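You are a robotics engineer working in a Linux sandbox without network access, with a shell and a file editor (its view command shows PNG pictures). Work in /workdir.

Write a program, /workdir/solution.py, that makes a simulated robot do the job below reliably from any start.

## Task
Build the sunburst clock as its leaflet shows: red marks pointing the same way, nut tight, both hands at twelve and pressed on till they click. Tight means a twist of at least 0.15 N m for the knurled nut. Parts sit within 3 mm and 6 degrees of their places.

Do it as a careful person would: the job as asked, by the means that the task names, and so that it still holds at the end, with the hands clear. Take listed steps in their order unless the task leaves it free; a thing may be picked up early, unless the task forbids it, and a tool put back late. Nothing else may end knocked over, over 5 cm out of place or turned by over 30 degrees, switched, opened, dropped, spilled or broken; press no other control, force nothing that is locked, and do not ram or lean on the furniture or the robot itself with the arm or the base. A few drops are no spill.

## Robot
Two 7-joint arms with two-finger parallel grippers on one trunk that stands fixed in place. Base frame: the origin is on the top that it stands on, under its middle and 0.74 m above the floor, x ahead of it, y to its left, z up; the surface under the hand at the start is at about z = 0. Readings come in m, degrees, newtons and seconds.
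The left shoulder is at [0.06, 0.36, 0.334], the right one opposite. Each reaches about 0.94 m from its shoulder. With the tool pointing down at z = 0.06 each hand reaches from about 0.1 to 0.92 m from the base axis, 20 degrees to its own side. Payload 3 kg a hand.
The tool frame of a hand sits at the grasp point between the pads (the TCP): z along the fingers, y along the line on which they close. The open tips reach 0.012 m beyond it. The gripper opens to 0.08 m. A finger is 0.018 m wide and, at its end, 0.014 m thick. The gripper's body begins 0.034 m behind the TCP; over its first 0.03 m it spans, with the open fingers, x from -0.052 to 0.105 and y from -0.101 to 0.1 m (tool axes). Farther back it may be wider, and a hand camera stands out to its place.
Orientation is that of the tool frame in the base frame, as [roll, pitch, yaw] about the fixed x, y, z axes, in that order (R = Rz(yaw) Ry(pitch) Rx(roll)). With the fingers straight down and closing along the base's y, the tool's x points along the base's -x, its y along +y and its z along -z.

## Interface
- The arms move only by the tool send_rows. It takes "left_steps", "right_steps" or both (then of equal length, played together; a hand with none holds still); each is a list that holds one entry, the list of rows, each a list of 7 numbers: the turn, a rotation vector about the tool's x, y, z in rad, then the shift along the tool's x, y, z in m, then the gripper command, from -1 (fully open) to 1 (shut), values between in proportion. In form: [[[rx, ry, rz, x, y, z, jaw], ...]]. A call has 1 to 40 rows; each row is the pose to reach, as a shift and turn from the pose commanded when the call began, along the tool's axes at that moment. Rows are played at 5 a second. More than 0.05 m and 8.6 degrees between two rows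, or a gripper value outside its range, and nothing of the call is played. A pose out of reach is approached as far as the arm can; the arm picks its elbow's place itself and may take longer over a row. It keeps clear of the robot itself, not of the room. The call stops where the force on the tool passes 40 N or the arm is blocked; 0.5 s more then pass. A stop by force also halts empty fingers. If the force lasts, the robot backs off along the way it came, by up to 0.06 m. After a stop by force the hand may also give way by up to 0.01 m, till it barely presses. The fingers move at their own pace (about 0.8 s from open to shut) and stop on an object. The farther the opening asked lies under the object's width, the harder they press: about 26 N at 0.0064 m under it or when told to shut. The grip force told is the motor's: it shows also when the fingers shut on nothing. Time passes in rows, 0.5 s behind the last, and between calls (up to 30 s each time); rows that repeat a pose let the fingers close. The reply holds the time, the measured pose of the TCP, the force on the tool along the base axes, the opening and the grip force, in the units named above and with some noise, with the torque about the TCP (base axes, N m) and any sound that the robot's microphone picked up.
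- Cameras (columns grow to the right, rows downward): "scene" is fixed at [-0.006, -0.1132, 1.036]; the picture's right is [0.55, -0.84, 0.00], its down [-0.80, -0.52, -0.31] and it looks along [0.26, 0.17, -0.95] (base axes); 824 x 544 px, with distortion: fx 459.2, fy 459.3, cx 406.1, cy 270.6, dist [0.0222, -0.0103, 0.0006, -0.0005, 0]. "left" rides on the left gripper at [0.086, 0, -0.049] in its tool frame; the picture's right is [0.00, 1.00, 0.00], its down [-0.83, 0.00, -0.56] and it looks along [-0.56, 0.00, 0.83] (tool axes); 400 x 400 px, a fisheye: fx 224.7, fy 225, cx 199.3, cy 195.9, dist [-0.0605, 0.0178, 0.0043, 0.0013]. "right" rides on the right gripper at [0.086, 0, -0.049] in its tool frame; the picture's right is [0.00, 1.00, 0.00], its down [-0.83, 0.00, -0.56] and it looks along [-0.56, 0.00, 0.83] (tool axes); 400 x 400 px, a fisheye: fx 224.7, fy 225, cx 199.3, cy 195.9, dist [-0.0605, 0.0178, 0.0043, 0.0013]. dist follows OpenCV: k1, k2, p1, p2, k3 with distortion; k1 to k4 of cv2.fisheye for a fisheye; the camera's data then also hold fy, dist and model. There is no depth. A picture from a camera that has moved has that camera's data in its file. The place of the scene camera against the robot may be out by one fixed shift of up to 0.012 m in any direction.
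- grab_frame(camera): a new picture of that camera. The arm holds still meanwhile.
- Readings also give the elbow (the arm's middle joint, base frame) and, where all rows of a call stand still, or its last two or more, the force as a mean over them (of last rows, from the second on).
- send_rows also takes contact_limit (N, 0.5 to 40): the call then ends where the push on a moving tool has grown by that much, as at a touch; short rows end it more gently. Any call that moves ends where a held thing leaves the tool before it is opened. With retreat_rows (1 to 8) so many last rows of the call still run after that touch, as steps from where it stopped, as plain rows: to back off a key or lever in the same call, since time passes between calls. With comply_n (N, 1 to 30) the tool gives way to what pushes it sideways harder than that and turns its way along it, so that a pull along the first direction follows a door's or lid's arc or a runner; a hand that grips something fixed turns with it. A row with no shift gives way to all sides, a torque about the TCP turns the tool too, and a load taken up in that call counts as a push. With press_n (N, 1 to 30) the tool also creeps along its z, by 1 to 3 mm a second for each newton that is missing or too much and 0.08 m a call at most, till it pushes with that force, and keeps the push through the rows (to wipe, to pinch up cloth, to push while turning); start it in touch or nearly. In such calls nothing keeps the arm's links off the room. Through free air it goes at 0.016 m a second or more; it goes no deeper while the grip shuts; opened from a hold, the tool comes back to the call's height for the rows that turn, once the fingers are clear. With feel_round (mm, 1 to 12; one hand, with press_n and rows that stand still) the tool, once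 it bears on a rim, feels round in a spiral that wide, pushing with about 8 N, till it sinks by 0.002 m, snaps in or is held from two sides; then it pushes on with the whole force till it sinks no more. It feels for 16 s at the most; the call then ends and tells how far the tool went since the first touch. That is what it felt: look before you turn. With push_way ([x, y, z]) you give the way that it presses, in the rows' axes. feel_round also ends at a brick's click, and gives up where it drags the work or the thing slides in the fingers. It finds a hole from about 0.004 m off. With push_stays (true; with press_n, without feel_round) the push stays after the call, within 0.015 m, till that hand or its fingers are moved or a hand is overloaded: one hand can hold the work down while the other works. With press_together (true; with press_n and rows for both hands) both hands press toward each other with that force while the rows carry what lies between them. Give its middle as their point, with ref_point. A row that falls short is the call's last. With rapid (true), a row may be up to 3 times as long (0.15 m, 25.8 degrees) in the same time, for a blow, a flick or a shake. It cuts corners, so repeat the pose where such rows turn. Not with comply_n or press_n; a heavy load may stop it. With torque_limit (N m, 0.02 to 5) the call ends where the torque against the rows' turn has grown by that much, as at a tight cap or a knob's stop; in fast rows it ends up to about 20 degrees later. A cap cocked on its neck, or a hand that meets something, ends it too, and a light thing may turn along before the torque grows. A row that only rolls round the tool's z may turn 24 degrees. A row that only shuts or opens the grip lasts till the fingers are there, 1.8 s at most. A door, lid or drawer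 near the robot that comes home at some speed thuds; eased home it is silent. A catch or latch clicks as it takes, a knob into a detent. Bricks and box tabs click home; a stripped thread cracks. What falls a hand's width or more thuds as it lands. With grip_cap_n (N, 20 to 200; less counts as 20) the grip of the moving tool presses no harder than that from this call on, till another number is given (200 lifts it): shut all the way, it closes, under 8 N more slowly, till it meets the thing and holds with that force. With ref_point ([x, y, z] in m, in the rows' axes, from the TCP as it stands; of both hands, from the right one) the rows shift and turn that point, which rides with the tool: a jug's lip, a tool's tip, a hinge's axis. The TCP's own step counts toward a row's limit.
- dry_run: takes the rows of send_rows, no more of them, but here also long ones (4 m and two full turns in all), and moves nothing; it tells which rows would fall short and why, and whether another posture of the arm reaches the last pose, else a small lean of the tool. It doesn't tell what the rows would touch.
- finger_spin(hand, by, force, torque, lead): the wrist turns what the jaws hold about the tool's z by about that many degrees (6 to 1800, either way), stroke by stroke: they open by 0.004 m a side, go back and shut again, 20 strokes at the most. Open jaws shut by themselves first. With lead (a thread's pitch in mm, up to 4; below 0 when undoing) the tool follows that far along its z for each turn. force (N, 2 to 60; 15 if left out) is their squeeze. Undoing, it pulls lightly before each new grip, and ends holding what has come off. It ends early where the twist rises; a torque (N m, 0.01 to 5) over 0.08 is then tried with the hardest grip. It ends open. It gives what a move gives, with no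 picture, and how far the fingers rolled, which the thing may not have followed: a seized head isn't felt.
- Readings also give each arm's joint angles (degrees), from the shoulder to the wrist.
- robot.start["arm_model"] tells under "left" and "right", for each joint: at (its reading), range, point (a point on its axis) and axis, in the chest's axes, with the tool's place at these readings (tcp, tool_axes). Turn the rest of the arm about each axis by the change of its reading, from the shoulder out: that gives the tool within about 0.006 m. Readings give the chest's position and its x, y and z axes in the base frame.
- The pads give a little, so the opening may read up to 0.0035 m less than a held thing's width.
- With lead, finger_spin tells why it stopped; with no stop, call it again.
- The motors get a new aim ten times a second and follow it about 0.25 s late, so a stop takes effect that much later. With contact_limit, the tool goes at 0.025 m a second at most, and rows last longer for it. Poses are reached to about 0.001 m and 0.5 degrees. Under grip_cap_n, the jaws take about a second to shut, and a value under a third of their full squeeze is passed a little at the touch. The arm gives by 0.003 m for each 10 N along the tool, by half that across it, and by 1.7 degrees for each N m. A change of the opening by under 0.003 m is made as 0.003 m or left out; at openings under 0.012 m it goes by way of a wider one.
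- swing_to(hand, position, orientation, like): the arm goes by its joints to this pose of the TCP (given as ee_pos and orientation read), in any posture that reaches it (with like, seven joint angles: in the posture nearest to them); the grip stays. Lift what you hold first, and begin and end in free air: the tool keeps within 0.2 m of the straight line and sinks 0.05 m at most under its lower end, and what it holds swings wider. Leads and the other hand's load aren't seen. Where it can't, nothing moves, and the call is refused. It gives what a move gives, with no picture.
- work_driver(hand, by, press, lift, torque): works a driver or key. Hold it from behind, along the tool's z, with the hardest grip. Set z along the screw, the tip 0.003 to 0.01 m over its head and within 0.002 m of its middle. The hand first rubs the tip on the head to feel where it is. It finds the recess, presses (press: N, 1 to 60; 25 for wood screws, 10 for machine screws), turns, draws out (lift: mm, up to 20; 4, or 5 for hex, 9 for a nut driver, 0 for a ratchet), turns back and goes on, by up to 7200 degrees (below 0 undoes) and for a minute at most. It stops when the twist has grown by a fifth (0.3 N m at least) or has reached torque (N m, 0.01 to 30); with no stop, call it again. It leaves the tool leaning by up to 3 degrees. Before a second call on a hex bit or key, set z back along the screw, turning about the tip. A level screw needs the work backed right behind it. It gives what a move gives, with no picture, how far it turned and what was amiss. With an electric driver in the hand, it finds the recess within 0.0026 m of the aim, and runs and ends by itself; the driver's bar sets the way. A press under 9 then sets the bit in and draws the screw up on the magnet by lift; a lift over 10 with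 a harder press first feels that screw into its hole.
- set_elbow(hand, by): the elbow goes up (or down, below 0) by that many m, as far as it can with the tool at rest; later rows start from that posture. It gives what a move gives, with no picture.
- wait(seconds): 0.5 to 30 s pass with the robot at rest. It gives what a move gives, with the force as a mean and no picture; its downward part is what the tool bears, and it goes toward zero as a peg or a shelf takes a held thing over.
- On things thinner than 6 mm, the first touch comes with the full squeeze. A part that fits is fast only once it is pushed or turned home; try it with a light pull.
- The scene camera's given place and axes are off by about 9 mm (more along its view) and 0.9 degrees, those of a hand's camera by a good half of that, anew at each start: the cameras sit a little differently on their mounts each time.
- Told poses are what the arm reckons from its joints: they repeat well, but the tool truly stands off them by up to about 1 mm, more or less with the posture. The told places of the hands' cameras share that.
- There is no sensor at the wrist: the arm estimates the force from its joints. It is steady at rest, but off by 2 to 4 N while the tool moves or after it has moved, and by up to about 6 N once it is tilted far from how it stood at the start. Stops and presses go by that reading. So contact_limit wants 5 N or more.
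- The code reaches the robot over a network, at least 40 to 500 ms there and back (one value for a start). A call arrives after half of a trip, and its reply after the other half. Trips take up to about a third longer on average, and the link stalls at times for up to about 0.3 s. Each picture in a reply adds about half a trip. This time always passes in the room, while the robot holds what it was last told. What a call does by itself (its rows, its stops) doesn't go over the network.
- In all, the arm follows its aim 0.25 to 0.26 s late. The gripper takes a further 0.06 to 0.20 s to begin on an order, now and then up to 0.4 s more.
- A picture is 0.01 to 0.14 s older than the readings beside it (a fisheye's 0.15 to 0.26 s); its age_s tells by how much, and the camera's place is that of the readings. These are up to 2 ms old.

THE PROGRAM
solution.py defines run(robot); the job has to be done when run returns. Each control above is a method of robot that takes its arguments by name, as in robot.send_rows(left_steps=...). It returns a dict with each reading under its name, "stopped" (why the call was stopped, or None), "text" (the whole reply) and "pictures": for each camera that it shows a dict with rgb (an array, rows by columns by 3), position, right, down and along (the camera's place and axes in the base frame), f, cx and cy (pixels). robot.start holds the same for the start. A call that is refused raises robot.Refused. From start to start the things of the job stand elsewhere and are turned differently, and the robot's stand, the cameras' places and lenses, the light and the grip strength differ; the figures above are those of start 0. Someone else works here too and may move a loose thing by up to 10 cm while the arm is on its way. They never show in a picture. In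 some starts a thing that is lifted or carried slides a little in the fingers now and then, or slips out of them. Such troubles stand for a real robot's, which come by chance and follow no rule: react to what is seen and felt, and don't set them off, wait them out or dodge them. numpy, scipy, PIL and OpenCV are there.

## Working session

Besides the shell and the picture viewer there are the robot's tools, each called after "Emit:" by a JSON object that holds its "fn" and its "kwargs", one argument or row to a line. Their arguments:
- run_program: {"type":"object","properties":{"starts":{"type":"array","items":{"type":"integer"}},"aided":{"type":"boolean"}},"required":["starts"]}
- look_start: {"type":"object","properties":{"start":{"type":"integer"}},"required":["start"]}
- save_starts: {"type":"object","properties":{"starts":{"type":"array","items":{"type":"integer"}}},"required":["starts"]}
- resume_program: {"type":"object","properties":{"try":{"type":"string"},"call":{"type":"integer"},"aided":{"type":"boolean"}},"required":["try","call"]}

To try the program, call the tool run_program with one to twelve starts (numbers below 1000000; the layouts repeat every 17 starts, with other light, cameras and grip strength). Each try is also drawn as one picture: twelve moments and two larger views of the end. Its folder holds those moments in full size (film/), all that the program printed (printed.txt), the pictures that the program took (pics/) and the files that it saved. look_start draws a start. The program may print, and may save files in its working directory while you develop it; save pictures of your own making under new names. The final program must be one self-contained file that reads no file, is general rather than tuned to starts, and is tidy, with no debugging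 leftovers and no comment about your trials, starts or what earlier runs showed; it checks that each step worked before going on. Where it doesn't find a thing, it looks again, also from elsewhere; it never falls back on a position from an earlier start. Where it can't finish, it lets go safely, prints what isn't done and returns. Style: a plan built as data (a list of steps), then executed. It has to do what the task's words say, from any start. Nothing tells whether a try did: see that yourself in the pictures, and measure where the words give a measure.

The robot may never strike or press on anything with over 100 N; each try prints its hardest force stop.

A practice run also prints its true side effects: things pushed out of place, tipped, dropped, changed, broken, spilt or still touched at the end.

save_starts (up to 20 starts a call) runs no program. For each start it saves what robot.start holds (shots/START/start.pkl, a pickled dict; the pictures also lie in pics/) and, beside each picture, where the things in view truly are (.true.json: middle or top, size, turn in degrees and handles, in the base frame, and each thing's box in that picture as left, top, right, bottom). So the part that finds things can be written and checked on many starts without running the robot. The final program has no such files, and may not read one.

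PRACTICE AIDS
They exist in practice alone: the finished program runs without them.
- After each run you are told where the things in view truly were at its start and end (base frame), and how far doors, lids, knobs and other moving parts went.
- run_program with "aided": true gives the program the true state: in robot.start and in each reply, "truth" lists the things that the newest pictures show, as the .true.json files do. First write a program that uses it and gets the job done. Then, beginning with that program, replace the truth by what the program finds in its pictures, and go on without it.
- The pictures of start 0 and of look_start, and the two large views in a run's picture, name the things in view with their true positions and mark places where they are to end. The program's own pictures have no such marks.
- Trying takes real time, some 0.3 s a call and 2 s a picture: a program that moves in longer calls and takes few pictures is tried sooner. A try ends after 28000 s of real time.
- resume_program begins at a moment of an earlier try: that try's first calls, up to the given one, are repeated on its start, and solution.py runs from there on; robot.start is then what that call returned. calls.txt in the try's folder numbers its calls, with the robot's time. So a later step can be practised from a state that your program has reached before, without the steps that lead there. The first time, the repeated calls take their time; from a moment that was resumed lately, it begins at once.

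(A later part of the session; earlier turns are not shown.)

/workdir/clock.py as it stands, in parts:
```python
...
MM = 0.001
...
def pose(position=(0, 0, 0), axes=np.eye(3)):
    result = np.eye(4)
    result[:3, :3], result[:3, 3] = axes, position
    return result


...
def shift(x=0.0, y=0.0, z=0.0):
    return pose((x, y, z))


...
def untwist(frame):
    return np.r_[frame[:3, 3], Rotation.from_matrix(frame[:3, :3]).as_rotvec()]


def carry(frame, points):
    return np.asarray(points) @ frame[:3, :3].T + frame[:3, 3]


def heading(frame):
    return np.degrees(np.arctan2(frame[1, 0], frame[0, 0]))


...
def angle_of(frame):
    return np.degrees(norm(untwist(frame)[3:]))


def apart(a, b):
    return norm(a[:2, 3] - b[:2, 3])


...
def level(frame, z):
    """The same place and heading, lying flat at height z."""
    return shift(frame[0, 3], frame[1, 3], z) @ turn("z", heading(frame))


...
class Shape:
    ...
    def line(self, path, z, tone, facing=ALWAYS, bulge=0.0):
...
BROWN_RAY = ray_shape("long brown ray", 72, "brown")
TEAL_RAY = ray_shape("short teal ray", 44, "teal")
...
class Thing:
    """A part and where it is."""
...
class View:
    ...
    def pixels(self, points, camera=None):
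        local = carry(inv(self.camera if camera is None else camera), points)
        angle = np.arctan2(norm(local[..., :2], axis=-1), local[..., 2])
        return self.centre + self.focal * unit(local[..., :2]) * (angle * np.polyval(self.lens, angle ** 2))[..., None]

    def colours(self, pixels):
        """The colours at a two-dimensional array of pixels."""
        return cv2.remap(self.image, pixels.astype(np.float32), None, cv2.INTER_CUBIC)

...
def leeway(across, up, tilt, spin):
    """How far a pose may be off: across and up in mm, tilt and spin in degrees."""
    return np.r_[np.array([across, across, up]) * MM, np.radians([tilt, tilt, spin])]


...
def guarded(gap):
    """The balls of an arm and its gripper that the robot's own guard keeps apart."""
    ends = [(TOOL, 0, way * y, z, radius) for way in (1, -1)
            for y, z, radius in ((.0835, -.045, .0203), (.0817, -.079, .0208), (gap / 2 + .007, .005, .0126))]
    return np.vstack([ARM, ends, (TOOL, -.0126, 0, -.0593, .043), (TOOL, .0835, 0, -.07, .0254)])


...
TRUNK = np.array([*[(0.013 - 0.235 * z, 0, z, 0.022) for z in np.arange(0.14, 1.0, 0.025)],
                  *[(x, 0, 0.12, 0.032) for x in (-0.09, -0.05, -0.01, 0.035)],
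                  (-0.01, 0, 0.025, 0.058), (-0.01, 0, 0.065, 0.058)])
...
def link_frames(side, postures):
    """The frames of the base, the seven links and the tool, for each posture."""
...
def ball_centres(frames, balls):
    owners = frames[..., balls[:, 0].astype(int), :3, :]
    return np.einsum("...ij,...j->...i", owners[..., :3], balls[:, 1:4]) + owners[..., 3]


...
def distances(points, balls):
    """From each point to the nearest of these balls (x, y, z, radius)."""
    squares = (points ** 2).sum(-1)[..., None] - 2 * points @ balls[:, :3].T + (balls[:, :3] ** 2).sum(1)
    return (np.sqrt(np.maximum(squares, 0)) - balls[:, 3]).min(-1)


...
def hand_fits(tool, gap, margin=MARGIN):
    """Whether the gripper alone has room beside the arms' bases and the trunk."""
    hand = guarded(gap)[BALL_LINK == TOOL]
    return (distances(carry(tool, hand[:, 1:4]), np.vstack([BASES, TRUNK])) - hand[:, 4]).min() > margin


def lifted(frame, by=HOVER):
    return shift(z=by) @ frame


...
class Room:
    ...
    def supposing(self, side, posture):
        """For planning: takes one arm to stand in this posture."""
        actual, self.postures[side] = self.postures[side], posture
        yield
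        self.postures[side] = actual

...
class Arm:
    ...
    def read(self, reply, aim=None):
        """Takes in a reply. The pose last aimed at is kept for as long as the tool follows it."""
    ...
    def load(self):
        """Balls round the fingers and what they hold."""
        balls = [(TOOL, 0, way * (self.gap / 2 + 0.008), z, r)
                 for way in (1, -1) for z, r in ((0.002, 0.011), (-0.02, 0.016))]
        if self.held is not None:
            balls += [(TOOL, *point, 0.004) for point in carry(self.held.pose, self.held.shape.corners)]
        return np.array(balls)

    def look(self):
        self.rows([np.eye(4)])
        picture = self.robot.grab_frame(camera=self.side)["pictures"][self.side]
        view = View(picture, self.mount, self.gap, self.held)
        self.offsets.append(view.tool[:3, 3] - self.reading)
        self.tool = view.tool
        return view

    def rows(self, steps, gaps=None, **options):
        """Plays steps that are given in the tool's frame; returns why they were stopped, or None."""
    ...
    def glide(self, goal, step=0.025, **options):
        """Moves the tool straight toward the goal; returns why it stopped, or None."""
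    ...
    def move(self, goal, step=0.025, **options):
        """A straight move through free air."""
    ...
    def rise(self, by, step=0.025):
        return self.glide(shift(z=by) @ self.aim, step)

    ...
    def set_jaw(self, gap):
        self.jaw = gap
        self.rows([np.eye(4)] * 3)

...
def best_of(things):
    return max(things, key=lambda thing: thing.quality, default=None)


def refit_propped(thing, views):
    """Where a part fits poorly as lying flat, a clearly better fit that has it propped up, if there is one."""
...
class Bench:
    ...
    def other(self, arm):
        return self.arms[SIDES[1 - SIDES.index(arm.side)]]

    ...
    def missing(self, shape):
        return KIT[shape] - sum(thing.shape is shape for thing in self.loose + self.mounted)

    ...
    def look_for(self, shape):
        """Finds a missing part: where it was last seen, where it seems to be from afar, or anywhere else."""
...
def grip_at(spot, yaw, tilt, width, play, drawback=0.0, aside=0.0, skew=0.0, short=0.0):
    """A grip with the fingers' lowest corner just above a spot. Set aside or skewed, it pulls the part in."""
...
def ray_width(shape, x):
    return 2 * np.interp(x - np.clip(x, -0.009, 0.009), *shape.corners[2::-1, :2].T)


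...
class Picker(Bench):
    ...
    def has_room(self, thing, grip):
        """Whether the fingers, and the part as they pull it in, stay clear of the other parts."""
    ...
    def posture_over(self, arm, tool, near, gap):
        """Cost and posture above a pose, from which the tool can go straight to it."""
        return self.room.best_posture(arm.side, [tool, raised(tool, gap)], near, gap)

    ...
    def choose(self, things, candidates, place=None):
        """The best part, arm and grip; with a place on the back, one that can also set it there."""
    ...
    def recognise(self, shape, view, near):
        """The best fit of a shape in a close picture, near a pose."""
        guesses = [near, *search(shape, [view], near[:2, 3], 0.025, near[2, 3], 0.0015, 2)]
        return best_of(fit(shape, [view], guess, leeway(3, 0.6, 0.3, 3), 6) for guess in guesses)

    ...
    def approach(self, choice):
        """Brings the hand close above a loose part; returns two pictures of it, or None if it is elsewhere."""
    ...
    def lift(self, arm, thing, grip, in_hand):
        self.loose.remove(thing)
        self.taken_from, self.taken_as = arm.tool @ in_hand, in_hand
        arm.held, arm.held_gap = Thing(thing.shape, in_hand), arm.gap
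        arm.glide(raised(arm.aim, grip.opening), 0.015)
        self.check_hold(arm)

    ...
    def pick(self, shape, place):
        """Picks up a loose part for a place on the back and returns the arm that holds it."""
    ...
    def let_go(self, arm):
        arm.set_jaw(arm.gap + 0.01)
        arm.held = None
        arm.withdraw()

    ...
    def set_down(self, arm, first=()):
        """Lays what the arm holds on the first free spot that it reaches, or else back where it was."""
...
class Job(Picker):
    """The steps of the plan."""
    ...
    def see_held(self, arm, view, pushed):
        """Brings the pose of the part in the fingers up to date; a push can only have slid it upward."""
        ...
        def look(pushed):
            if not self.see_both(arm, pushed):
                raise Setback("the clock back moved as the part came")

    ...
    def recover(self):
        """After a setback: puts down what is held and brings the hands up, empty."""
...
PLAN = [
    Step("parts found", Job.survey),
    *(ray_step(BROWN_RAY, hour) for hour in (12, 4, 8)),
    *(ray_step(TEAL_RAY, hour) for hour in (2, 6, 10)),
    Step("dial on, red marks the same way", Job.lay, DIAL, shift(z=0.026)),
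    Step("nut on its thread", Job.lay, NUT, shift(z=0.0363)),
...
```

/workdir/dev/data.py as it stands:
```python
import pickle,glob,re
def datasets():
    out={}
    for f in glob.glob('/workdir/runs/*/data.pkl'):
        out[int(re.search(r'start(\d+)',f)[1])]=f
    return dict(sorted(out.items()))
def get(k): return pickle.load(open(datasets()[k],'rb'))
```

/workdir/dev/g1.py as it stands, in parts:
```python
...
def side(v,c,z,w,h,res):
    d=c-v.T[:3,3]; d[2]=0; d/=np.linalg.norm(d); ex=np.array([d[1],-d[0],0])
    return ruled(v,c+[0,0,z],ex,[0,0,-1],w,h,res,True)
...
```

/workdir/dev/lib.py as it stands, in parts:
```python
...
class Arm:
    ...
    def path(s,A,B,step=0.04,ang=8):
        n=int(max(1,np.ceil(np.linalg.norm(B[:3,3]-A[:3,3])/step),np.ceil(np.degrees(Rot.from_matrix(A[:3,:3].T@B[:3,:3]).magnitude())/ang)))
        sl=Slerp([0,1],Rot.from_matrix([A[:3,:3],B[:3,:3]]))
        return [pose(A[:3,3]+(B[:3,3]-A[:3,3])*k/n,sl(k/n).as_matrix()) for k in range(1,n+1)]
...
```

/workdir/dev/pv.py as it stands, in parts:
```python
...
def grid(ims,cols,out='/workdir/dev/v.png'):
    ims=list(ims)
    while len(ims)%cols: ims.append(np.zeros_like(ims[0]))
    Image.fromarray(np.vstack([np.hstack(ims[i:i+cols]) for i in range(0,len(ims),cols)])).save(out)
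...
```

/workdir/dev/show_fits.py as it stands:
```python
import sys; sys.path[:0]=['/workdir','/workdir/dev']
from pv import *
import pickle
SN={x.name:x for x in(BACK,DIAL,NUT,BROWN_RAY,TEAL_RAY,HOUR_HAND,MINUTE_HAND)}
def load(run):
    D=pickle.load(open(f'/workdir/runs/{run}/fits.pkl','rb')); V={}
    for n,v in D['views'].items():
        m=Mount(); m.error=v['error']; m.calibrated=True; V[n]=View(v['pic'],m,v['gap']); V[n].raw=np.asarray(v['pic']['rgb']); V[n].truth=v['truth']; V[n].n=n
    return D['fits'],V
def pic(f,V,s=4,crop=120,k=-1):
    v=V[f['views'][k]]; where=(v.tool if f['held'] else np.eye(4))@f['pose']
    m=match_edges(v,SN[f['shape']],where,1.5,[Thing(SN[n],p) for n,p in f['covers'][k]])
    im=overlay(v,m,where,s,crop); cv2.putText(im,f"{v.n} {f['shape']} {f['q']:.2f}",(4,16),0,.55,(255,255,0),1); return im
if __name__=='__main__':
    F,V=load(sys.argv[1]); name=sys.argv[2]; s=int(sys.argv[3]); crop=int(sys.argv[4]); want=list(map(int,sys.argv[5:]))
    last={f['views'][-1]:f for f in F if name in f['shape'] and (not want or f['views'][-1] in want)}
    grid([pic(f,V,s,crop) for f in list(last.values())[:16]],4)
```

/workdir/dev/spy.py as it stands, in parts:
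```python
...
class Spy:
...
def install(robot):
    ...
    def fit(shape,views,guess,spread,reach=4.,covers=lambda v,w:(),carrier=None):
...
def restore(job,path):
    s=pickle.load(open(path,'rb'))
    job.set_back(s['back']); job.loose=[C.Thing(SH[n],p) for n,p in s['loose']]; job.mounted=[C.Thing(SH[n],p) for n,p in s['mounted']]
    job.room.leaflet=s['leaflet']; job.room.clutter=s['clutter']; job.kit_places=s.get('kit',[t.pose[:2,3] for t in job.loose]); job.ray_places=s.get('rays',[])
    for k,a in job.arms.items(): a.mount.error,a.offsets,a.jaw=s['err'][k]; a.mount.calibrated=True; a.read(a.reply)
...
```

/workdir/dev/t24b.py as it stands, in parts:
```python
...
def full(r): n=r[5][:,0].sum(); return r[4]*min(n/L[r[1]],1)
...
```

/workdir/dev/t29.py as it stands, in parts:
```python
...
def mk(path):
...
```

```bash
cd /workdir; python - <<'E'
import json,glob
for f in sorted(glob.glob('shots/5/*.true.json'))[:1]:
    d=json.load(open(f))
    for t in (d if isinstance(d,list) else d.get('things',d)):
        if 'ray' in t['name']: print(t)
E
grep -n '^== [0-3]' runs/053_start22/log.txt; grep -n 'REFUSED' runs/053_start22/log.txt | head -2
cat > dev/skew.py <<'E'
import sys; sys.path[:0]=['/workdir','/workdir/dev']
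import spy, clock as C, numpy as np, cv2
from clock import *
def run(robot,state,configs):
    s=spy.install(robot); j=C.Job(s); spy.restore(j,state); ims=[]
    for name,x,yaw,tilt,skew,depth in configs:
      try:
        shape=BROWN_RAY if name=='b' else TEAL_RAY
        if j.missing(shape): j.look_for(shape)
        t=max([t for t in j.loose if t.shape is shape],key=lambda t:t.pose[0,3]); spot=t.pose
        if abs(t.pose[2,3]-.01)>.003: print('not on rest'); break
        g=grip_at((x,0,0),yaw,tilt,ray_width(t.shape,x),.0055,skew=skew)
        j.barred=[]; ch=j.choose([t],[g])
        if ch is None: print(name,x,yaw,tilt,skew,'infeasible'); continue
        arm=ch.arm
        if j.approach(ch) is None: print('moved'); continue
        arm.move(t.pose@g.tool,.002,contact_limit=7); z0=arm.tool[2,3]
        gaps=list(np.arange(g.width+.002,g.opening,.0031)[::-1]); gaps.append(gaps[-1]+.0031)
        arm.rows([np.eye(4)]*len(gaps),gaps); arm.jaw=gaps[-1]
        def see(tag):
            v=arm.look(); ims.append(np.asarray(v.pic['rgb'])[130:330,100:300].copy())
            w=v.tool@inv(g.closed); w[2,3]=t.pose[2,3]; f=refit_propped(j.recognise(shape,v,w),[v]); f=fit(shape,[v],f.pose,leeway(3,3,8,3),4)
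            return f"{tag} gap {arm.gap*1e3:.1f} q{f.quality:.2f} {(untwist(inv(w)@f.pose)*spy.SC).round(0)}",v,f
        a,_,_=see('loose')
        if depth and arm.glide(lifted(t.pose@g.tool,-depth*MM),.7*MM,contact_limit=6): arm.rise(.5*MM)
        d=(z0-arm.tool[2,3])*1e3
        arm.set_jaw(0.); b,v,f=see('shut')
        j.lift(arm,t,g,inv(v.tool)@f.pose); v=arm.look(); j.see_held(arm,v,False)
        print(name,x,yaw,tilt,skew,arm.side[0],f'w {g.width*1e3:.1f} deep {d:.1f} |',a,'|',b,'| up',f'{arm.gap*1e3:.1f}',(untwist(inv(j.taken_as)@arm.held.pose)*spy.SC).round(0))
        j.set_down(arm,[j.ray_places[int(np.argmin([apart(p,spot) for p in j.ray_places]))]])
      except Setback as e:
        print(name,x,yaw,tilt,skew,'SETBACK',e); j.recover()
    while len(ims)%6: ims.append(ims[0]*0)
    cv2.imwrite('seq.png',np.vstack([np.hstack(ims[i:i+6]) for i in range(0,len(ims),6)])[...,::-1])
E
cat > solution.py <<'E'
import sys; sys.path[:0]=['/workdir','/workdir/dev']; import skew
def run(robot): skew.run(robot,'/workdir/runs/053_start22/state0.pkl',[('t',-.048,180,45,12,8),('t',-.008,180,45,12,8),('b',-.048,180,45,30,8),('t',-.048,180,45,30,8),('t',-.048,0,-20,30,8),('t',-.048,180,30,22,8),('b',-.008,180,45,30,8),('t',-.026,180,45,12,8)])
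E
```

```text
1:== 0 parts found call 0 t=0 real=0
23:== 1 long brown ray at 12 call 56 t=73.7 real=256
46:== 2 long brown ray at 4 call 88 t=141.8 real=295
73:== 3 long brown ray at 8 call 132 t=197.7 real=347
58: #107 swing_to REFUSED it found no way there; nothing moved
220: #314 swing_to REFUSED it found no way there; nothing moved
```

Emit:
{"fn": "resume_program", "kwargs": {
  "try": "053_start22",
  "call": 56
}}

```text
start 22: the program ran to its end; ended at 665 s after 293 calls; force stops 0; side effects: none; picture: runs/057_start22/film.png
truly, at the start (base frame, m): clock back middle [0.304, 0.062, 0.028], turned -107.0 degrees; long brown ray middle [0.205, 0.352, 0.014], turned 80.0 degrees; long brown ray middle [0.298, 0.339, 0.014], turned 82.0 degrees; long brown ray middle [0.39, 0.326, 0.014], turned 84.0 degrees; short teal ray middle [0.249, 0.332, 0.014], turned 80.0 degrees; short teal ray middle [0.342, 0.319, 0.014], turned 82.0 degrees; short teal ray middle [0.435, 0.306, 0.014], turned 84.0 degrees; clock dial middle [0.444, -0.258, 0.007], turned -133.0 degrees; knurled nut middle [0.312, -0.175, 0.005], turned -1.0 degrees; short hour hand middle [0.307, -0.236, 0.005], turned 68.0 degrees; long minute hand middle [0.235, -0.258, 0.005], turned -110.0 degrees; clock leaflet middle [0.66, 0.082, 0.133], turned -91.0 degrees; ray rest middle [0.317, 0.328, 0.005], turned -98.0 degrees; star middle [0.29, 0.5, 0.035], turned -90.0 degrees; yellow peg light middle [0.309, 0.547, 0.025], turned -150.0 degrees; medium tree tier middle [0.445, 0.635, 0.031], turned -108.0 degrees
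truly, at the end (base frame, m): clock back middle [0.374, 0.083, 0.028], turned -108.0 degrees; long brown ray middle [0.202, 0.352, 0.014], turned 79.0 degrees; long brown ray middle [0.294, 0.337, 0.014], turned 81.0 degrees; long brown ray middle [0.372, 0.345, 0.014], turned 113.0 degrees; short teal ray middle [0.246, 0.331, 0.014], turned 79.0 degrees; short teal ray middle [0.325, 0.307, 0.014], turned 105.0 degrees; short teal ray middle [0.192, 0.302, 0.022], turned 70.0 degrees; clock dial middle [0.444, -0.258, 0.007], turned -133.0 degrees; knurled nut middle [0.312, -0.175, 0.005], turned -1.0 degrees; short hour hand middle [0.307, -0.236, 0.005], turned 68.0 degrees; long minute hand middle [0.235, -0.258, 0.005], turned -110.0 degrees; ray rest middle [0.313, 0.325, 0.005], turned -99.0 degrees; star middle [0.29, 0.5, 0.035], turned -90.0 degrees; yellow peg light middle [0.309, 0.547, 0.025], turned -150.0 degrees; red peg light middle [0.271, 0.547, 0.025], turned -150.0 degrees; yellow peg light middle [0.309, 0.583, 0.025], turned 170.0 degrees
t -0.048 180 45 12 l w 19.1 deep 7.7 | loose gap 24.0 q0.93 [ -1.  -9.   0.   3.   0. -13.] | shut gap 17.3 q0.90 [ 6. -1.  1.  3.  0. -2.] | up 17.3 [-0. -0.  0. -1.  0.  0.]
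t -0.048 180 45 12 SETBACK there is no free spot for the short teal ray
While recovering: there is no free spot for the short teal ray
t -0.008 180 45 12 l w 26.8 deep 8.2 | loose gap 31.9 q1.00 [ -0.  -1.  -0.   3.   1. -12.] | shut gap 25.9 q1.00 [-2.  0.  1.  2.  2. -2.] | up 25.9 [-0. -0. -0.  0. -1.  0.]
t -0.008 180 45 12 SETBACK there is no free spot for the short teal ray
While recovering: there is no free spot for the short teal ray
b -0.048 180 45 30 l w 19.1 deep 1.8 | loose gap 25.0 q0.72 [-0. -3.  0. -2.  0. -1.] | shut gap 15.4 q0.81 [ 9.  1.  0.  1. -0.  1.] | up 15.4 [ 0.  0.  0.  0.  0. -0.]
t -0.048 180 45 30 infeasible
t -0.048 0 -20 30 infeasible
t -0.048 180 30 22 infeasible
b -0.008 180 45 30 l w 26.8 deep 3.3 | loose gap 32.4 q0.84 [ 8. -0.  0. -1. -1.  3.] | shut gap 20.4 q0.75 [25. -1.  0. -2.  1. -0.] | up 20.4 [-0.  0.  0. -0.  0. -0.]
t -0.026 180 45 12 infeasible
```

```bash
cd /workdir; cat > dev/t30.py <<'E'
import sys; sys.path[:0]=['/workdir','/workdir/dev']
from clock import *
np.set_printoptions(precision=0,suppress=True,linewidth=200)
def near(r,l,gr=.031,gl=.03):
    R=guarded(gr); L=guarded(gl)
    a=ball_centres(link_frames('right',r),R); b=ball_centres(link_frames('left',l),L)
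    d=norm(a[:,None]-b[None],axis=2)-R[:,4][:,None]-L[:,4][None]
    out=[]
    for k in np.argsort(d,axis=None)[:4]:
        i,j=divmod(k,len(L)); out.append(f'{d[i,j]*1e3:.0f}: R{int(R[i,0])}{R[i,1:]*1e3} L{int(L[j,0])}{L[j,1:]*1e3}')
    t=distances(a,TRUNK)-R[:,4]
    print('  ',' ; '.join(out[:3]),'| trunk',round(t[R[:,0]>=2].min()*1e3))
L2=[45.0,-21.4,-94.4,111.8,-21.6,62.6,-139]
print('refused'); near([58.1,56.7,24.3,72.6,-24.6,55.7,18.7],L2)
print('accepted')
for r in ([54.5,54.0,23.9,74.5,-24.5,56.9,18.7],[60.7,55.2,19.9,72.7,-22.8,52.1,17.0],[60.6,55.5,20.3,72.9,-21.9,53.5,17.2],[59.8,55.5,19.4,72.7,-20.4,55.5,16.9],[55.0,56.8,27.1,73.1,-27.0,55.5,21.3]): near(r,L2)
R=[55.0,56.7,27.1,73.4,-27.0,55.4,21.4]
print('left accepted'); 
for l in ([-2.4,-23.2,-47.3,121,-11,68.7,-138.8],[-12.4,-24.0,-35.6,123.4,-9.4,70.6,-134.3]): near(R,l)
print('left refused')
for l in ([-13.8,-24.3,-34.6,123.4,-8.8,69.5,-134.9],[-14.3,-23.6,-35.5,123.2,-8.2,70.3,-138.9],[-50,-25,0,130,0,75,-139]): near(R,l)
E
python dev/t30.py
```

```text
refused
   31: R5[ 0. 80.  0. 50.] L1[  0. -40. -60.  56.] ; 34: R5[ 0. 80.  0. 50.] L1[  0. -30.   0.  58.] ; 38: R8[  0.  84. -45.  20.] L0[  6.   7. 127.  60.] | trunk 163
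accepted
   64: R5[ 0. 80.  0. 50.] L1[  0. -30.   0.  58.] ; 67: R5[ 0. 80.  0. 50.] L1[  0. -40. -60.  56.] ; 70: R5[ 0. 80.  0. 50.] L1[  0. -75.   0.  56.] | trunk 183
   31: R5[ 0. 80.  0. 50.] L1[  0. -40. -60.  56.] ; 33: R5[ 0. 80.  0. 50.] L1[  0. -30.   0.  58.] ; 42: R5[ 0. 80.  0. 50.] L2[ 0.  0. 30. 58.] | trunk 154
   29: R5[ 0. 80.  0. 50.] L1[  0. -40. -60.  56.] ; 32: R5[ 0. 80.  0. 50.] L1[  0. -30.   0.  58.] ; 40: R5[ 0. 80.  0. 50.] L2[ 0.  0. 30. 58.] | trunk 154
   40: R5[ 0. 80.  0. 50.] L1[  0. -40. -60.  56.] ; 43: R5[ 0. 80.  0. 50.] L1[  0. -30.   0.  58.] ; 51: R5[ 0. 80.  0. 50.] L1[  0. -75.   0.  56.] | trunk 159
   44: R5[ 0. 80.  0. 50.] L1[  0. -40. -60.  56.] ; 46: R5[ 0. 80.  0. 50.] L1[  0. -30.   0.  58.] ; 53: R8[  0.  84. -45.  20.] L0[  6.   7. 127.  60.] | trunk 177
left accepted
   21: R5[ 0. 80.  0. 50.] L2[ 0.  0. 75. 56.] ; 32: R5[ 0. 80.  0. 50.] L2[ 0.  0. 30. 58.] ; 40: R5[  0.  85. -70.  35.] L2[ 0.  0. 75. 56.] | trunk 177
   9: R5[ 0. 80.  0. 50.] L2[ 0.  0. 75. 56.] ; 28: R5[ 0. 80.  0. 50.] L2[ 0.  0. 30. 58.] ; 30: R5[  0.  85. -70.  35.] L2[ 0.  0. 75. 56.] | trunk 177
left refused
   7: R5[ 0. 80.  0. 50.] L2[ 0.  0. 75. 56.] ; 27: R5[ 0. 80.  0. 50.] L2[ 0.  0. 30. 58.] ; 29: R5[  0.  85. -70.  35.] L2[ 0.  0. 75. 56.] | trunk 177
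   6: R5[ 0. 80.  0. 50.] L2[ 0.  0. 75. 56.] ; 27: R5[ 0. 80.  0. 50.] L2[ 0.  0. 30. 58.] ; 29: R5[  0.  85. -70.  35.] L2[ 0.  0. 75. 56.] | trunk 177
   -20: R5[ 0. 80.  0. 50.] L2[ 0.  0. 75. 56.] ; 19: R5[ 0. 80.  0. 50.] L2[ 0.  0. 30. 58.] ; 21: R5[  0.  85. -70.  35.] L2[ 0.  0. 75. 56.] | trunk 177
```

```bash
cd /workdir; python - <<'E'
import pickle,glob,numpy as np,sys
sys.path[:0]=['/workdir']; import clock as C
for d in sorted(glob.glob('runs/051_*'))+['runs/053_start43','runs/053_start46']:
    try: s=pickle.load(open(d+'/state5.pkl','rb'))
    except Exception as e: continue
    print(d,s['n'],s['back'][:2,3].round(3),[(p[:2,3].round(3),round(C.heading(p))) for n,p in s['loose'] if 'ray' in n],len(s.get('rays',[])), open(d+'/log.txt').read().count('REFUSED'))
E
```

```text
runs/051_start40 245 [0.341 0.098] [(array([0.32 , 0.357]), 100)] 6 5
runs/051_start41 199 [ 0.376 -0.024] [(array([0.551, 0.285]), 108)] 6 0
runs/051_start42 205 [0.347 0.008] [(array([0.571, 0.24 ]), 90)] 6 0
runs/051_start43 230 [0.256 0.108] [(array([0.308, 0.362]), 77)] 6 1
runs/051_start44 228 [0.355 0.101] [(array([0.29 , 0.355]), 98)] 6 3
runs/051_start45 203 [0.313 0.045] [(array([-0.081, -0.361]), -102)] 6 0
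runs/051_start46 239 [ 0.339 -0.247] [(array([0.394, 0.06 ]), 108)] 6 3
runs/051_start47 199 [0.415 0.002] [(array([0.5  , 0.289]), 106)] 6 0
runs/051_start48 209 [ 0.226 -0.019] [(array([0.41 , 0.223]), 74)] 6 0
runs/053_start43 439 [0.257 0.11 ] [(array([0.493, 0.326]), 82)] 6 0
runs/053_start46 324 [ 0.339 -0.247] [(array([0.396, 0.062]), 108)] 6 3
```

```bash
cd /workdir; grep '^== 6' runs/051_start46/log.txt; sed -n 234,240p runs/051_start46/calls.txt
cat > dev/skew.py <<'E'
import sys; sys.path[:0]=['/workdir','/workdir/dev']
import spy, clock as C, numpy as np, cv2
from clock import *
def run(robot,state,configs,shape=TEAL_RAY):
    s=spy.install(robot); j=C.Job(s); spy.restore(j,state); ims=[]
    spot=[t for t in j.loose if t.shape is shape][0].pose.copy(); j.room.clutter=None
    for x,yaw,tilt,skew,depth,mode in configs:
      try:
        if j.missing(shape): j.look_for(shape)
        t=[t for t in j.loose if t.shape is shape][0]
        if apart(t.pose,spot)>.002 or angle_of(inv(t.pose)@spot)>2:
            arm=j.pick(shape,C.PLAN[6].place); j.set_down(arm,[spot]); t=j.loose[-1]
        g=grip_at((x,0,0),yaw,tilt,ray_width(t.shape,x),.0055,skew=skew)
        j.barred=[]; ch=j.choose([t],[g])
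        if ch is None: print(x,yaw,tilt,skew,'infeasible'); continue
        arm=ch.arm
        if j.approach(ch) is None: print('moved'); continue
        arm.move(t.pose@g.tool,.002,contact_limit=7); z0=arm.tool[2,3]
        def see(tag):
            v=arm.look(); ims.append(np.asarray(v.pic['rgb'])[130:330,100:300].copy())
            w=v.tool@inv(g.closed); w[2,3]=t.pose[2,3]
            f=best_of([j.recognise(shape,v,w),j.recognise(shape,v,w@shift(.03))]); f=refit_propped(f,[v]); f=fit(shape,[v],f.pose,leeway(3,3,8,3),4)
            return f"{tag} gap {arm.gap*1e3:.1f} q{f.quality:.2f} {(untwist(inv(w)@f.pose)*spy.SC).round(0)}",v,f
        a=''
        if mode=='cage':
            gaps=list(np.arange(g.width+.002,g.opening,.0031)[::-1]); gaps.append(gaps[-1]+.0031)
            arm.rows([np.eye(4)]*len(gaps),gaps); arm.jaw=gaps[-1]; a=see('loose')[0]
        if depth and arm.glide(lifted(t.pose@g.tool,-depth*MM),.7*MM,contact_limit=6): arm.rise(.5*MM)
        d=(z0-arm.tool[2,3])*1e3
        if mode=='cap': arm.jaw=0.; arm.rows([np.eye(4)]*3,grip_cap_n=20); arm.rows([np.eye(4)]*3,grip_cap_n=200)
        else: arm.set_jaw(0.)
        b,v,f=see('shut'); here=arm.aim
        j.lift(arm,t,g,inv(v.tool)@f.pose); v=arm.look(); j.see_held(arm,v,False)
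        print(x,yaw,tilt,skew,mode,arm.side[0],f'w {g.width*1e3:.1f} deep {d:.1f} |',a,'|',b,'| up',f'{arm.gap*1e3:.1f}',(untwist(inv(j.taken_as)@arm.held.pose)*spy.SC).round(0))
        arm.glide(here,.004,contact_limit=7); j.loose.append(Thing(shape,j.taken_from)); j.let_go(arm)
      except Setback as e:
        print(x,yaw,tilt,skew,mode,'SETBACK',e); j.recover()
    while len(ims)%6: ims.append(ims[0]*0)
    cv2.imwrite('seq.png',np.vstack([np.hstack(ims[i:i+6]) for i in range(0,len(ims),6)])[...,::-1])
E
cat > solution.py <<'E'
import sys; sys.path[:0]=['/workdir','/workdir/dev']; import skew
def run(robot): skew.run(robot,'/workdir/runs/051_start46/state5.pkl',[(-.04,180,0,38,0,'fast'),(-.04,0,-20,38,0,'fast'),(-.04,0,-20,38,0,'cap'),(-.045,0,-20,-38,8,'cage'),(-.04,180,30,-12,0,'fast'),(-.04,180,30,-30,0,'fast'),(-.04,180,45,0,0,'fast'),(-.04,180,45,0,0,'cap'),(-.04,180,45,-30,0,'cap'),(-.015,180,52,-38,8,'fast'),(-.008,180,45,0,0,'fast'),(-.008,180,45,-22,8,'fast')])
E
```

```text
== 6 short teal ray at 10 call 239 t=327.4 real=646
234 323.6 s send_rows
235 325.0 s send_rows
236 326.6 s send_rows
237 327.4 s send_rows
238 327.4 s grab_frame
239 329.2 s swing_to
240 330.9 s swing_to
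```

Emit:
{"fn": "resume_program", "kwargs": {
  "try": "051_start46",
  "call": 238
}}

```text
start 46: the program ran to its end; ended at 1044 s after 504 calls; force stops 0; side effects: none; picture: runs/058_start46/film.png
truly, at the start (base frame, m): clock back middle [0.348, -0.247, 0.028], turned -87.0 degrees; long brown ray middle [0.258, 0.026, 0.014], turned 107.0 degrees; long brown ray middle [0.348, 0.053, 0.014], turned 109.0 degrees; short teal ray middle [0.217, -0.001, 0.014], turned 105.0 degrees; short teal ray middle [0.307, 0.026, 0.014], turned 107.0 degrees; short teal ray middle [0.397, 0.053, 0.014], turned 109.0 degrees; clock dial middle [0.432, -0.63, 0.007], turned 41.0 degrees; knurled nut middle [0.304, -0.483, 0.005], turned -23.0 degrees; short hour hand middle [0.257, -0.557, 0.005], turned -49.0 degrees; long minute hand middle [0.121, -0.66, 0.005], turned 175.0 degrees; clock leaflet middle [0.612, -0.316, 0.133], turned -89.0 degrees; ray rest middle [0.281, 0.024, 0.005], turned -73.0 degrees
truly, at the end (base frame, m): clock back middle [0.348, -0.246, 0.028], turned -87.0 degrees; long brown ray middle [0.287, -0.169, 0.022], turned 124.0 degrees; long brown ray middle [0.432, -0.241, 0.022], turned 4.0 degrees; long brown ray middle [0.296, -0.331, 0.022], turned -117.0 degrees; short teal ray middle [0.258, -0.252, 0.022], turned -177.0 degrees; short teal ray middle [0.383, -0.314, 0.022], turned -57.0 degrees; short teal ray middle [0.402, 0.05, 0.013], turned 106.0 degrees; clock dial middle [0.432, -0.63, 0.007], turned 41.0 degrees; knurled nut middle [0.304, -0.483, 0.005], turned -23.0 degrees; short hour hand middle [0.257, -0.557, 0.005], turned -49.0 degrees; long minute hand middle [0.121,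 -0.66, 0.005], turned 175.0 degrees; ray rest middle [0.288, 0.041, 0.005], turned -67.0 degrees; star middle [0.24, 0.15, 0.035], turned -90.0 degrees; yellow peg light middle [0.259, 0.197, 0.025], turned -150.0 degrees; yellow peg light middle [0.259, 0.233, 0.025], turned 170.0 degrees; red peg light middle [0.221, 0.197, 0.025], turned -150.0 degrees
-0.04 180 0 38 fast l w 20.7 deep 0.0 |  | shut gap 19.0 q0.94 [ 4. -3.  1. -3. -0. -5.] | up 19.0 [ 0.  0.  0.  1. -0.  0.]
-0.04 0 -20 38 fast r w 20.7 deep 0.0 |  | shut gap 0.0 q0.77 [26. 21.  0. -2.  0. 63.] | up 0.0 [ 6.  7. -1.  5.  7.  8.]
-0.04 0 -20 38 cap l w 20.7 deep 0.0 |  | shut gap 0.0 q0.73 [23. 17.  0.  1.  1. 66.] | up 0.0 [-14.  -9.   1.   6.  -5. -13.]
-0.045 0 -20 -38 cage SETBACK the short teal ray slipped out of the fingers
-0.04 180 30 -12 fast SETBACK the short teal ray has shifted in the fingers
moved
-0.04 180 45 0 fast SETBACK the short teal ray has shifted in the fingers
-0.04 180 45 0 cap SETBACK the short teal ray has shifted in the fingers
moved
-0.015 180 52 -38 fast SETBACK the short teal ray is not where it was seen
-0.008 180 45 0 fast SETBACK the left arm did not get there (stopped in row 2 (left hand): the force on the tool changed by as much as was asked; the commanded pose now lies on the row's line, as far along as the tool got)
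-0.008 180 45 -22 fast SETBACK the right arm did not get there (stopped in row 2 (right hand): the force on the tool changed by as much as was asked; the commanded pose now lies on the row's line, as far along as the tool got)
```

View /workdir/runs/058_start46/seq.png

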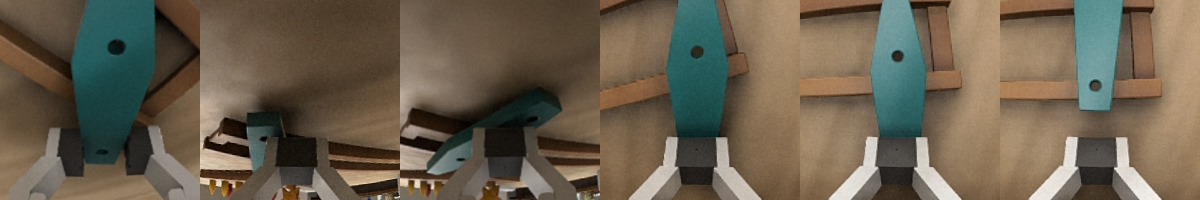

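View /workdir/runs/057_start22/seq.png

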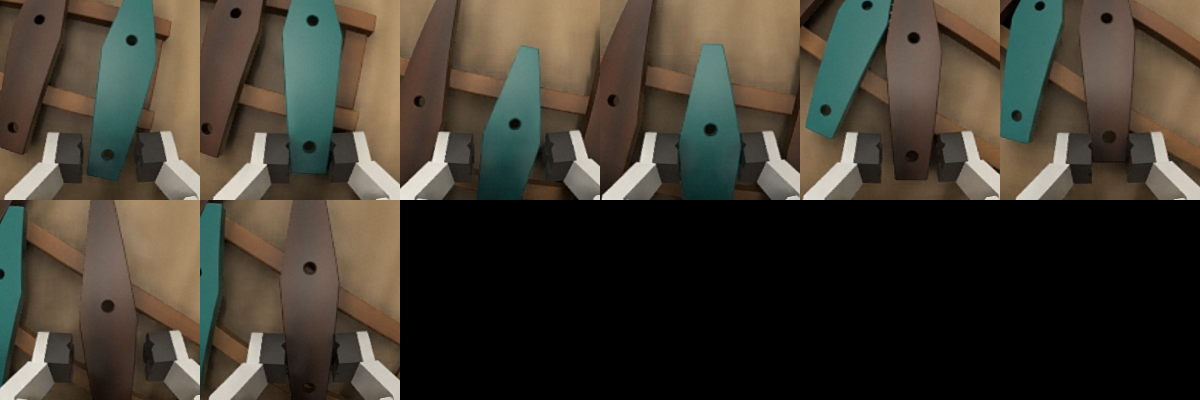

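```bash
cd /workdir; cat > dev/t31.py <<'E'
import sys; sys.path[:0]=['/workdir','/workdir/dev']
from t29 import *
def table(run,k,shape):
    j=mk(f'/workdir/runs/{run}/state{k}.pkl')
    t=min([t for t in j.loose if t.shape is shape],key=lambda t:min(apart(t.pose,r) for r in ROOT.values())); print(run,shape.name,t.pose[:3,3].round(3),round(heading(t.pose)))
    for x,yaw,tilt in product((-.05,-.008),(0,180),(0,-10,-20,-30,15,30,38,45,52)):
        out=[]
        for arm in j.arms.values():
          for skew in sorted(range(-44,45,4),key=abs):
            g=grip_at((x,0,-.006),yaw,tilt,ray_width(t.shape,x),.0055,skew=skew); tool=t.pose@g.tool
            if not hand_fits(tool,g.opening): continue
            c=np.inf
            for i,P in enumerate(PARKED):
                with j.room.supposing(j.other(arm).side,P): c=min(c,j.posture_over(arm,tool,PARKED[0],g.opening)[0])
                if c<np.inf: break
            if c<np.inf: out.append(f"{arm.side[0]} s{skew} c{c:.1f} p{i}{'' if j.has_room(t,g) else '(X)'}"); break
        if out: print('  ',x,yaw,tilt,out,flush=True)
table('053_start22',2,BROWN_RAY); table('053_start22',5,TEAL_RAY)
E
time python dev/t31.py
```

```text
053_start22 long brown ray [0.2  0.35 0.01] 80
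   -0.05 0 -20 ['r s36 c2.3 p0', 'l s36 c4.2 p0']
   -0.05 180 38 ['r s24 c3.5 p0', 'l s24 c4.8 p0']
   -0.05 180 45 ['r s24 c3.5 p0', 'l s24 c2.7 p0']
   -0.05 180 52 ['r s20 c4.0 p0', 'l s20 c2.6 p0']
   -0.008 180 38 ['r s44 c3.3 p0(X)', 'l s44 c4.8 p0(X)']
   -0.008 180 45 ['r s40 c3.7 p0(X)', 'l s40 c3.3 p0(X)']
   -0.008 180 52 ['r s40 c3.3 p0(X)', 'l s40 c2.4 p0(X)']
053_start22 short teal ray [0.25 0.34 0.01] 80
   -0.05 0 0 ['r s20 c2.8 p1', 'l s20 c7.7 p0']
   -0.05 0 -10 ['r s16 c2.5 p0', 'l s16 c3.6 p0']
   -0.05 0 -20 ['r s8 c2.9 p0', 'l s8 c4.0 p0']
   -0.05 0 15 ['r s-32 c2.9 p1', 'l s-32 c3.8 p0']
   -0.05 0 30 ['r s-28 c3.7 p1', 'l s-24 c5.1 p0']
   -0.05 0 38 ['r s-40 c4.8 p0', 'l s-20 c3.6 p0']
   -0.05 0 45 ['l s-24 c3.7 p0']
   -0.05 180 0 ['r s20 c3.0 p1', 'l s20 c7.9 p0']
   -0.05 180 -10 ['r s-32 c3.2 p1', 'l s-32 c4.0 p0']
   -0.05 180 -20 ['r s-28 c3.4 p1', 'l s-28 c4.3 p0']
   -0.05 180 -30 ['r s-28 c3.8 p1', 'l s-28 c5.5 p0']
   -0.05 180 15 ['r s12 c2.8 p0', 'l s12 c3.7 p0']
   -0.05 180 30 ['r s4 c3.1 p0', 'l s8 c5.5 p0']
   -0.05 180 38 ['r s4 c3.2 p0', 'l s4 c3.1 p0']
   -0.05 180 45 ['r s0 c5.0 p0', 'l s0 c3.0 p0']
   -0.05 180 52 ['r s0 c6.4 p0', 'l s0 c2.9 p0']
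   -0.008 0 0 ['r s-28 c3.3 p1', 'l s-28 c8.1 p0']
   -0.008 0 -10 ['r s28 c3.2 p0', 'l s28 c3.9 p0']
   -0.008 0 -20 ['r s24 c2.9 p0', 'l s24 c3.9 p0']
   -0.008 0 15 ['r s-20 c3.9 p1', 'l s-20 c3.9 p0']
   -0.008 0 30 ['l s-16 c5.8 p0']
   -0.008 180 0 ['r s-28 c3.4 p1', 'l s-28 c8.1 p0']
   -0.008 180 -10 ['r s-36 c3.8 p1', 'l s-36 c4.3 p0']
   -0.008 180 15 ['r s28 c3.4 p0', 'l s28 c3.7 p0']
   -0.008 180 30 ['r s20 c3.4 p0']
   -0.008 180 38 ['r s16 c3.6 p0', 'l s16 c3.4 p0']
   -0.008 180 45 ['r s16 c3.6 p0', 'l s16 c2.7 p0']
   -0.008 180 52 ['r s12 c4.6 p0', 'l s12 c2.8 p0']
real	0m8.523s
user	0m7.955s
sys	0m0.284s
```

```bash
cd /workdir; ls shots | tr '\n' ' '; ls shots/5 shots/5/pics; python - <<'E'
import json,glob
for f in sorted(glob.glob('shots/5/**/*.true.json',recursive=True)):
    d=json.load(open(f)); print(f,type(d))
    for t in (d if isinstance(d,list) else list(d.values())[0]):
        if 'ray' in str(t): print(t)
    break
E
cat dev/show_fits.py; cat dev/t25.py
```

```text
0 1 10 11 12 13 14 15 16 2 3 4 5 6 7 8 9 shots/5:
pics
start.pkl

shots/5/pics:
000_left.json
000_left.png
000_left.true.json
000_right.json
000_right.png
000_right.true.json
000_scene.json
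000_scene.png
000_scene.true.json
shots/5/pics/000_left.true.json <class 'dict'>
import sys; sys.path[:0]=['/workdir','/workdir/dev']
from pv import *
import pickle
SN={x.name:x for x in(BACK,DIAL,NUT,BROWN_RAY,TEAL_RAY,HOUR_HAND,MINUTE_HAND)}
def load(run):
    D=pickle.load(open(f'/workdir/runs/{run}/fits.pkl','rb')); V={}
    for n,v in D['views'].items():
        m=Mount(); m.error=v['error']; m.calibrated=True; V[n]=View(v['pic'],m,v['gap']); V[n].raw=np.asarray(v['pic']['rgb']); V[n].truth=v['truth']; V[n].n=n
    return D['fits'],V
def pic(f,V,s=4,crop=120,k=-1):
    v=V[f['views'][k]]; where=(v.tool if f['held'] else np.eye(4))@f['pose']
    m=match_edges(v,SN[f['shape']],where,1.5,[Thing(SN[n],p) for n,p in f['covers'][k]])
    im=overlay(v,m,where,s,crop); cv2.putText(im,f"{v.n} {f['shape']} {f['q']:.2f}",(4,16),0,.55,(255,255,0),1); return im
if __name__=='__main__':
    F,V=load(sys.argv[1]); name=sys.argv[2]; s=int(sys.argv[3]); crop=int(sys.argv[4]); want=list(map(int,sys.argv[5:]))
    last={f['views'][-1]:f for f in F if name in f['shape'] and (not want or f['views'][-1] in want)}
    grid([pic(f,V,s,crop) for f in list(last.values())[:16]],4)
# survey offline: adopt over the stored lookout views, compare with truth
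import sys; sys.path[:0]=['/workdir','/workdir/dev']
from show_fits import *
import clock,glob
NAMES={v.name:k for k,v in SH.items()}
runs=sorted(glob.glob('/workdir/runs/0[45]*_start*/state0.pkl'))
runs=[r for r in runs if int(r.split('/')[-2][:3])>=51][int(sys.argv[1])::2]
for p in runs:
    run=p.split('/')[-2]; F,V=load(run); s=pickle.load(open(p,'rb')); t0=time.time()
    vs=[V[n] for n in [f for f in F if f['who']=='seek'][0]['views']]
    b=Bench.__new__(Bench); b.room=Room(); b.room.leaflet=s['leaflet']; b.back=s['back']; b.loose=[]; b.mounted=[]; b.misses=[]; b.kit_places=[]
    out=[]
    for shapes in ([DIAL],[NUT],HANDS,RAYS):
        C=[t for shape in shapes for t in b.candidates(shape,vs,on_table(shape)[-1:])]
        n=len(b.loose); b.adopt(C,.4)
        for t in b.loose[n:]:
            T=[true_pose(u) for w in vs for u in w.truth or [] if u['name']==NAMES[t.shape.name]]
            e=min([(apart(t.pose,u)*1e3+(0 if t.shape is NUT else abs(wrap(heading(t.pose)-heading(u)))*.3)) for u in T],default=999)
            c=[b.credit(x) for x in C if x.shape is t.shape and apart(x.pose,t.pose)<1e-6][0]
            out.append(f"{t.shape.name.split()[-2 if ' ' in t.shape.name else 0][:3]} {c:.2f}{'' if e<8 else f' WRONG {e:.0f}'}")
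    print(run,len(b.loose),out,round(time.time()-t0),flush=True)Traceback (most recent call last):
  File "<stdin>", line 4, in <module>
TypeError: 'float' object is not iterable
```

```bash
cd /workdir; cat dev/pv.py; python - <<'E'
import json,glob
d=json.load(open('shots/5/pics/000_scene.true.json')); print({k:type(v) for k,v in d.items()})
for k,v in d.items():
    if isinstance(v,list):
        for t in v:
            if 'ray' in str(t): print(t)
E
```

```text
import sys,time; sys.path[:0]=['/workdir','/workdir/dev']
from clock import *
from data import *
from PIL import Image
np.set_printoptions(precision=2,suppress=True,linewidth=200)
def grid(ims,cols,out='/workdir/dev/v.png'):
    ims=list(ims)
    while len(ims)%cols: ims.append(np.zeros_like(ims[0]))
    Image.fromarray(np.vstack([np.hstack(ims[i:i+cols]) for i in range(0,len(ims),cols)])).save(out)
def true_pose(t):
    n=t['name']; c=t['centre']; z=t['foot_top_z'][0]
    if 'ray' in n and 'rest' not in n: return shift(c[0],c[1],z)@turn('z',t['yaw'])@shift(-.006 if 'brown' in n else .008)
    off={'clock back':-.0103,'short hour hand':-.014,'long minute hand':-.0215,'clock leaflet':-.0965}.get(n,0)
    return shift(c[0],c[1],z)@turn('z',t['yaw']+90)@shift(off)
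SH={'clock back':BACK,'short hour hand':HOUR_HAND,'long minute hand':MINUTE_HAND,'clock leaflet':LEAFLET,'clock dial':DIAL,'knurled nut':NUT,'long brown ray':BROWN_RAY,'short teal ray':TEAL_RAY}
def views(d,mounts=None):
    mounts=mounts or {s:Mount() for s in SIDES}; out=[]
    for s in d['shots']:
        v=View(s['pic'],mounts[s['side']],s['gap']); v.tag=s['tag']; v.side=s['side']; v.truth=s['truth']; v.raw=s['pic']['rgb']; out.append(v)
    return out
def tr(v,name,d=None):
    L=[t for t in v.truth if t['name']==name] or ([t for t in d['truth'] if t['name']==name] if d else [])
    return [true_pose(t) for t in L]
def err(A,B):
    return np.r_[(A[:3,3]-B[:3,3])*1e3,wrap(heading(A)-heading(B)),lean(A)]
def overlay(v,m,where,s=2,crop=None,size=None):
    im=cv2.resize(getattr(v,'raw',np.clip(v.image,0,255).astype(np.uint8)),None,fx=s,fy=s,interpolation=cv2.INTER_CUBIC)
    px=v.pixels(carry(where,m.points)); r=((px-m.pixels)*m.normals).sum(1)
    for p,q,f,e in zip(px,m.pixels,m.found,r):
        col=(0,255,0) if f and abs(e)<.8 else (255,0,255) if f else (0,80,255)
        cv2.circle(im,tuple(np.round((p+.5)*s-.5).astype(int)),1,col,-1)
        if f and abs(e)>=.8: cv2.line(im,tuple(np.round((p+.5)*s-.5).astype(int)),tuple(np.round((q+.5)*s-.5).astype(int)),col,1)
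    if crop:
        c=((px.max(0)+px.min(0))/2*s).astype(int) if len(px) else np.array([200*s]*2); h=crop*s//2
        im=np.pad(im,((h,h),(h,h),(0,0)))[c[1]:c[1]+2*h,c[0]:c[0]+2*h].copy()
    return im
import pickle
def cviews(k):
    d=get(k); V=views(d); C=pickle.load(open('/workdir/dev/cals.pkl','rb'))
    for v in V: v.mount.error=C[k,v.side][0]; v.mount.calibrated=True
    return d,V
{'time_s': <class 'float'>, 'things': <class 'list'>}
{'name': 'long brown ray', 'centre': [0.205, 0.352, 0.014], 'size': [0.132, 0.027, 0.008], 'yaw': 80.0, 'tilt': 0, 'foot_top_z': [0.01, 0.018], 'box': [184, 292, 264, 328]}
{'name': 'long brown ray', 'centre': [0.298, 0.339, 0.014], 'size': [0.132, 0.027, 0.008], 'yaw': 82.0, 'tilt': 0, 'foot_top_z': [0.01, 0.018], 'box': [205, 240, 284, 272]}
{'name': 'long brown ray', 'centre': [0.39, 0.326, 0.014], 'size': [0.132, 0.027, 0.008], 'yaw': 84.0, 'tilt': 0, 'foot_top_z': [0.01, 0.018], 'box': [226, 189, 304, 219]}
{'name': 'short teal ray', 'centre': [0.249, 0.332, 0.014], 'size': [0.104, 0.027, 0.008], 'yaw': 80.0, 'tilt': 0, 'foot_top_z': [0.01, 0.018], 'box': [211, 271, 273, 301]}
{'name': 'short teal ray', 'centre': [0.342, 0.319, 0.014], 'size': [0.104, 0.027, 0.008], 'yaw': 82.0, 'tilt': 0, 'foot_top_z': [0.01, 0.018], 'box': [232, 219, 295, 246]}
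{'name': 'short teal ray', 'centre': [0.435, 0.306, 0.014], 'size': [0.104, 0.027, 0.008], 'yaw': 84.0, 'tilt': 0, 'foot_top_z': [0.01, 0.018], 'box': [252, 168, 314, 193]}
{'name': 'ray rest', 'centre': [0.317, 0.328, 0.005], 'size': [0.06, 0.28, 0.01], 'yaw': -98.0, 'tilt': 0, 'foot_top_z': [0.0, 0.01], 'box': [207, 164, 302, 332]}
```

```bash
cd /workdir; cat > dev/t32.py <<'E'
import sys; sys.path[:0]=['/workdir','/workdir/dev']
from show_fits import *
ims=[]
for run in sys.argv[1:]:
    F,V=load(run); s=pickle.load(open(f'/workdir/runs/{run}/state0.pkl','rb'))
    rays=np.array([p for n,p in s['loose'] if 'ray' in n]); mid=level(rays.mean(0),0)
    fs=[f for f in F if f['who']=='recognise' and 'ray' in f['shape']]
    for f in (fs[0],fs[-1]):
        v=V[f['views'][0]]
        g=np.dstack([*np.meshgrid(np.arange(-.06,.06,.0004),np.arange(-.16,.16,.0004),indexing='ij'),np.full((300,800),.01)])
        im=np.clip(v.colours(v.pixels(carry(mid,g))),0,255).astype(np.uint8).copy()
        for x in range(-60,61,10): cv2.line(im,(0,int((x+60)/.4)),(6,int((x+60)/.4)),(255,0,0))
        ims.append(cv2.resize(im,None,fx=.8,fy=.8))
grid(ims,2)
E
python dev/t32.py 053_start22 051_start41 051_start46 051_start48
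```

```text
(no output)
```

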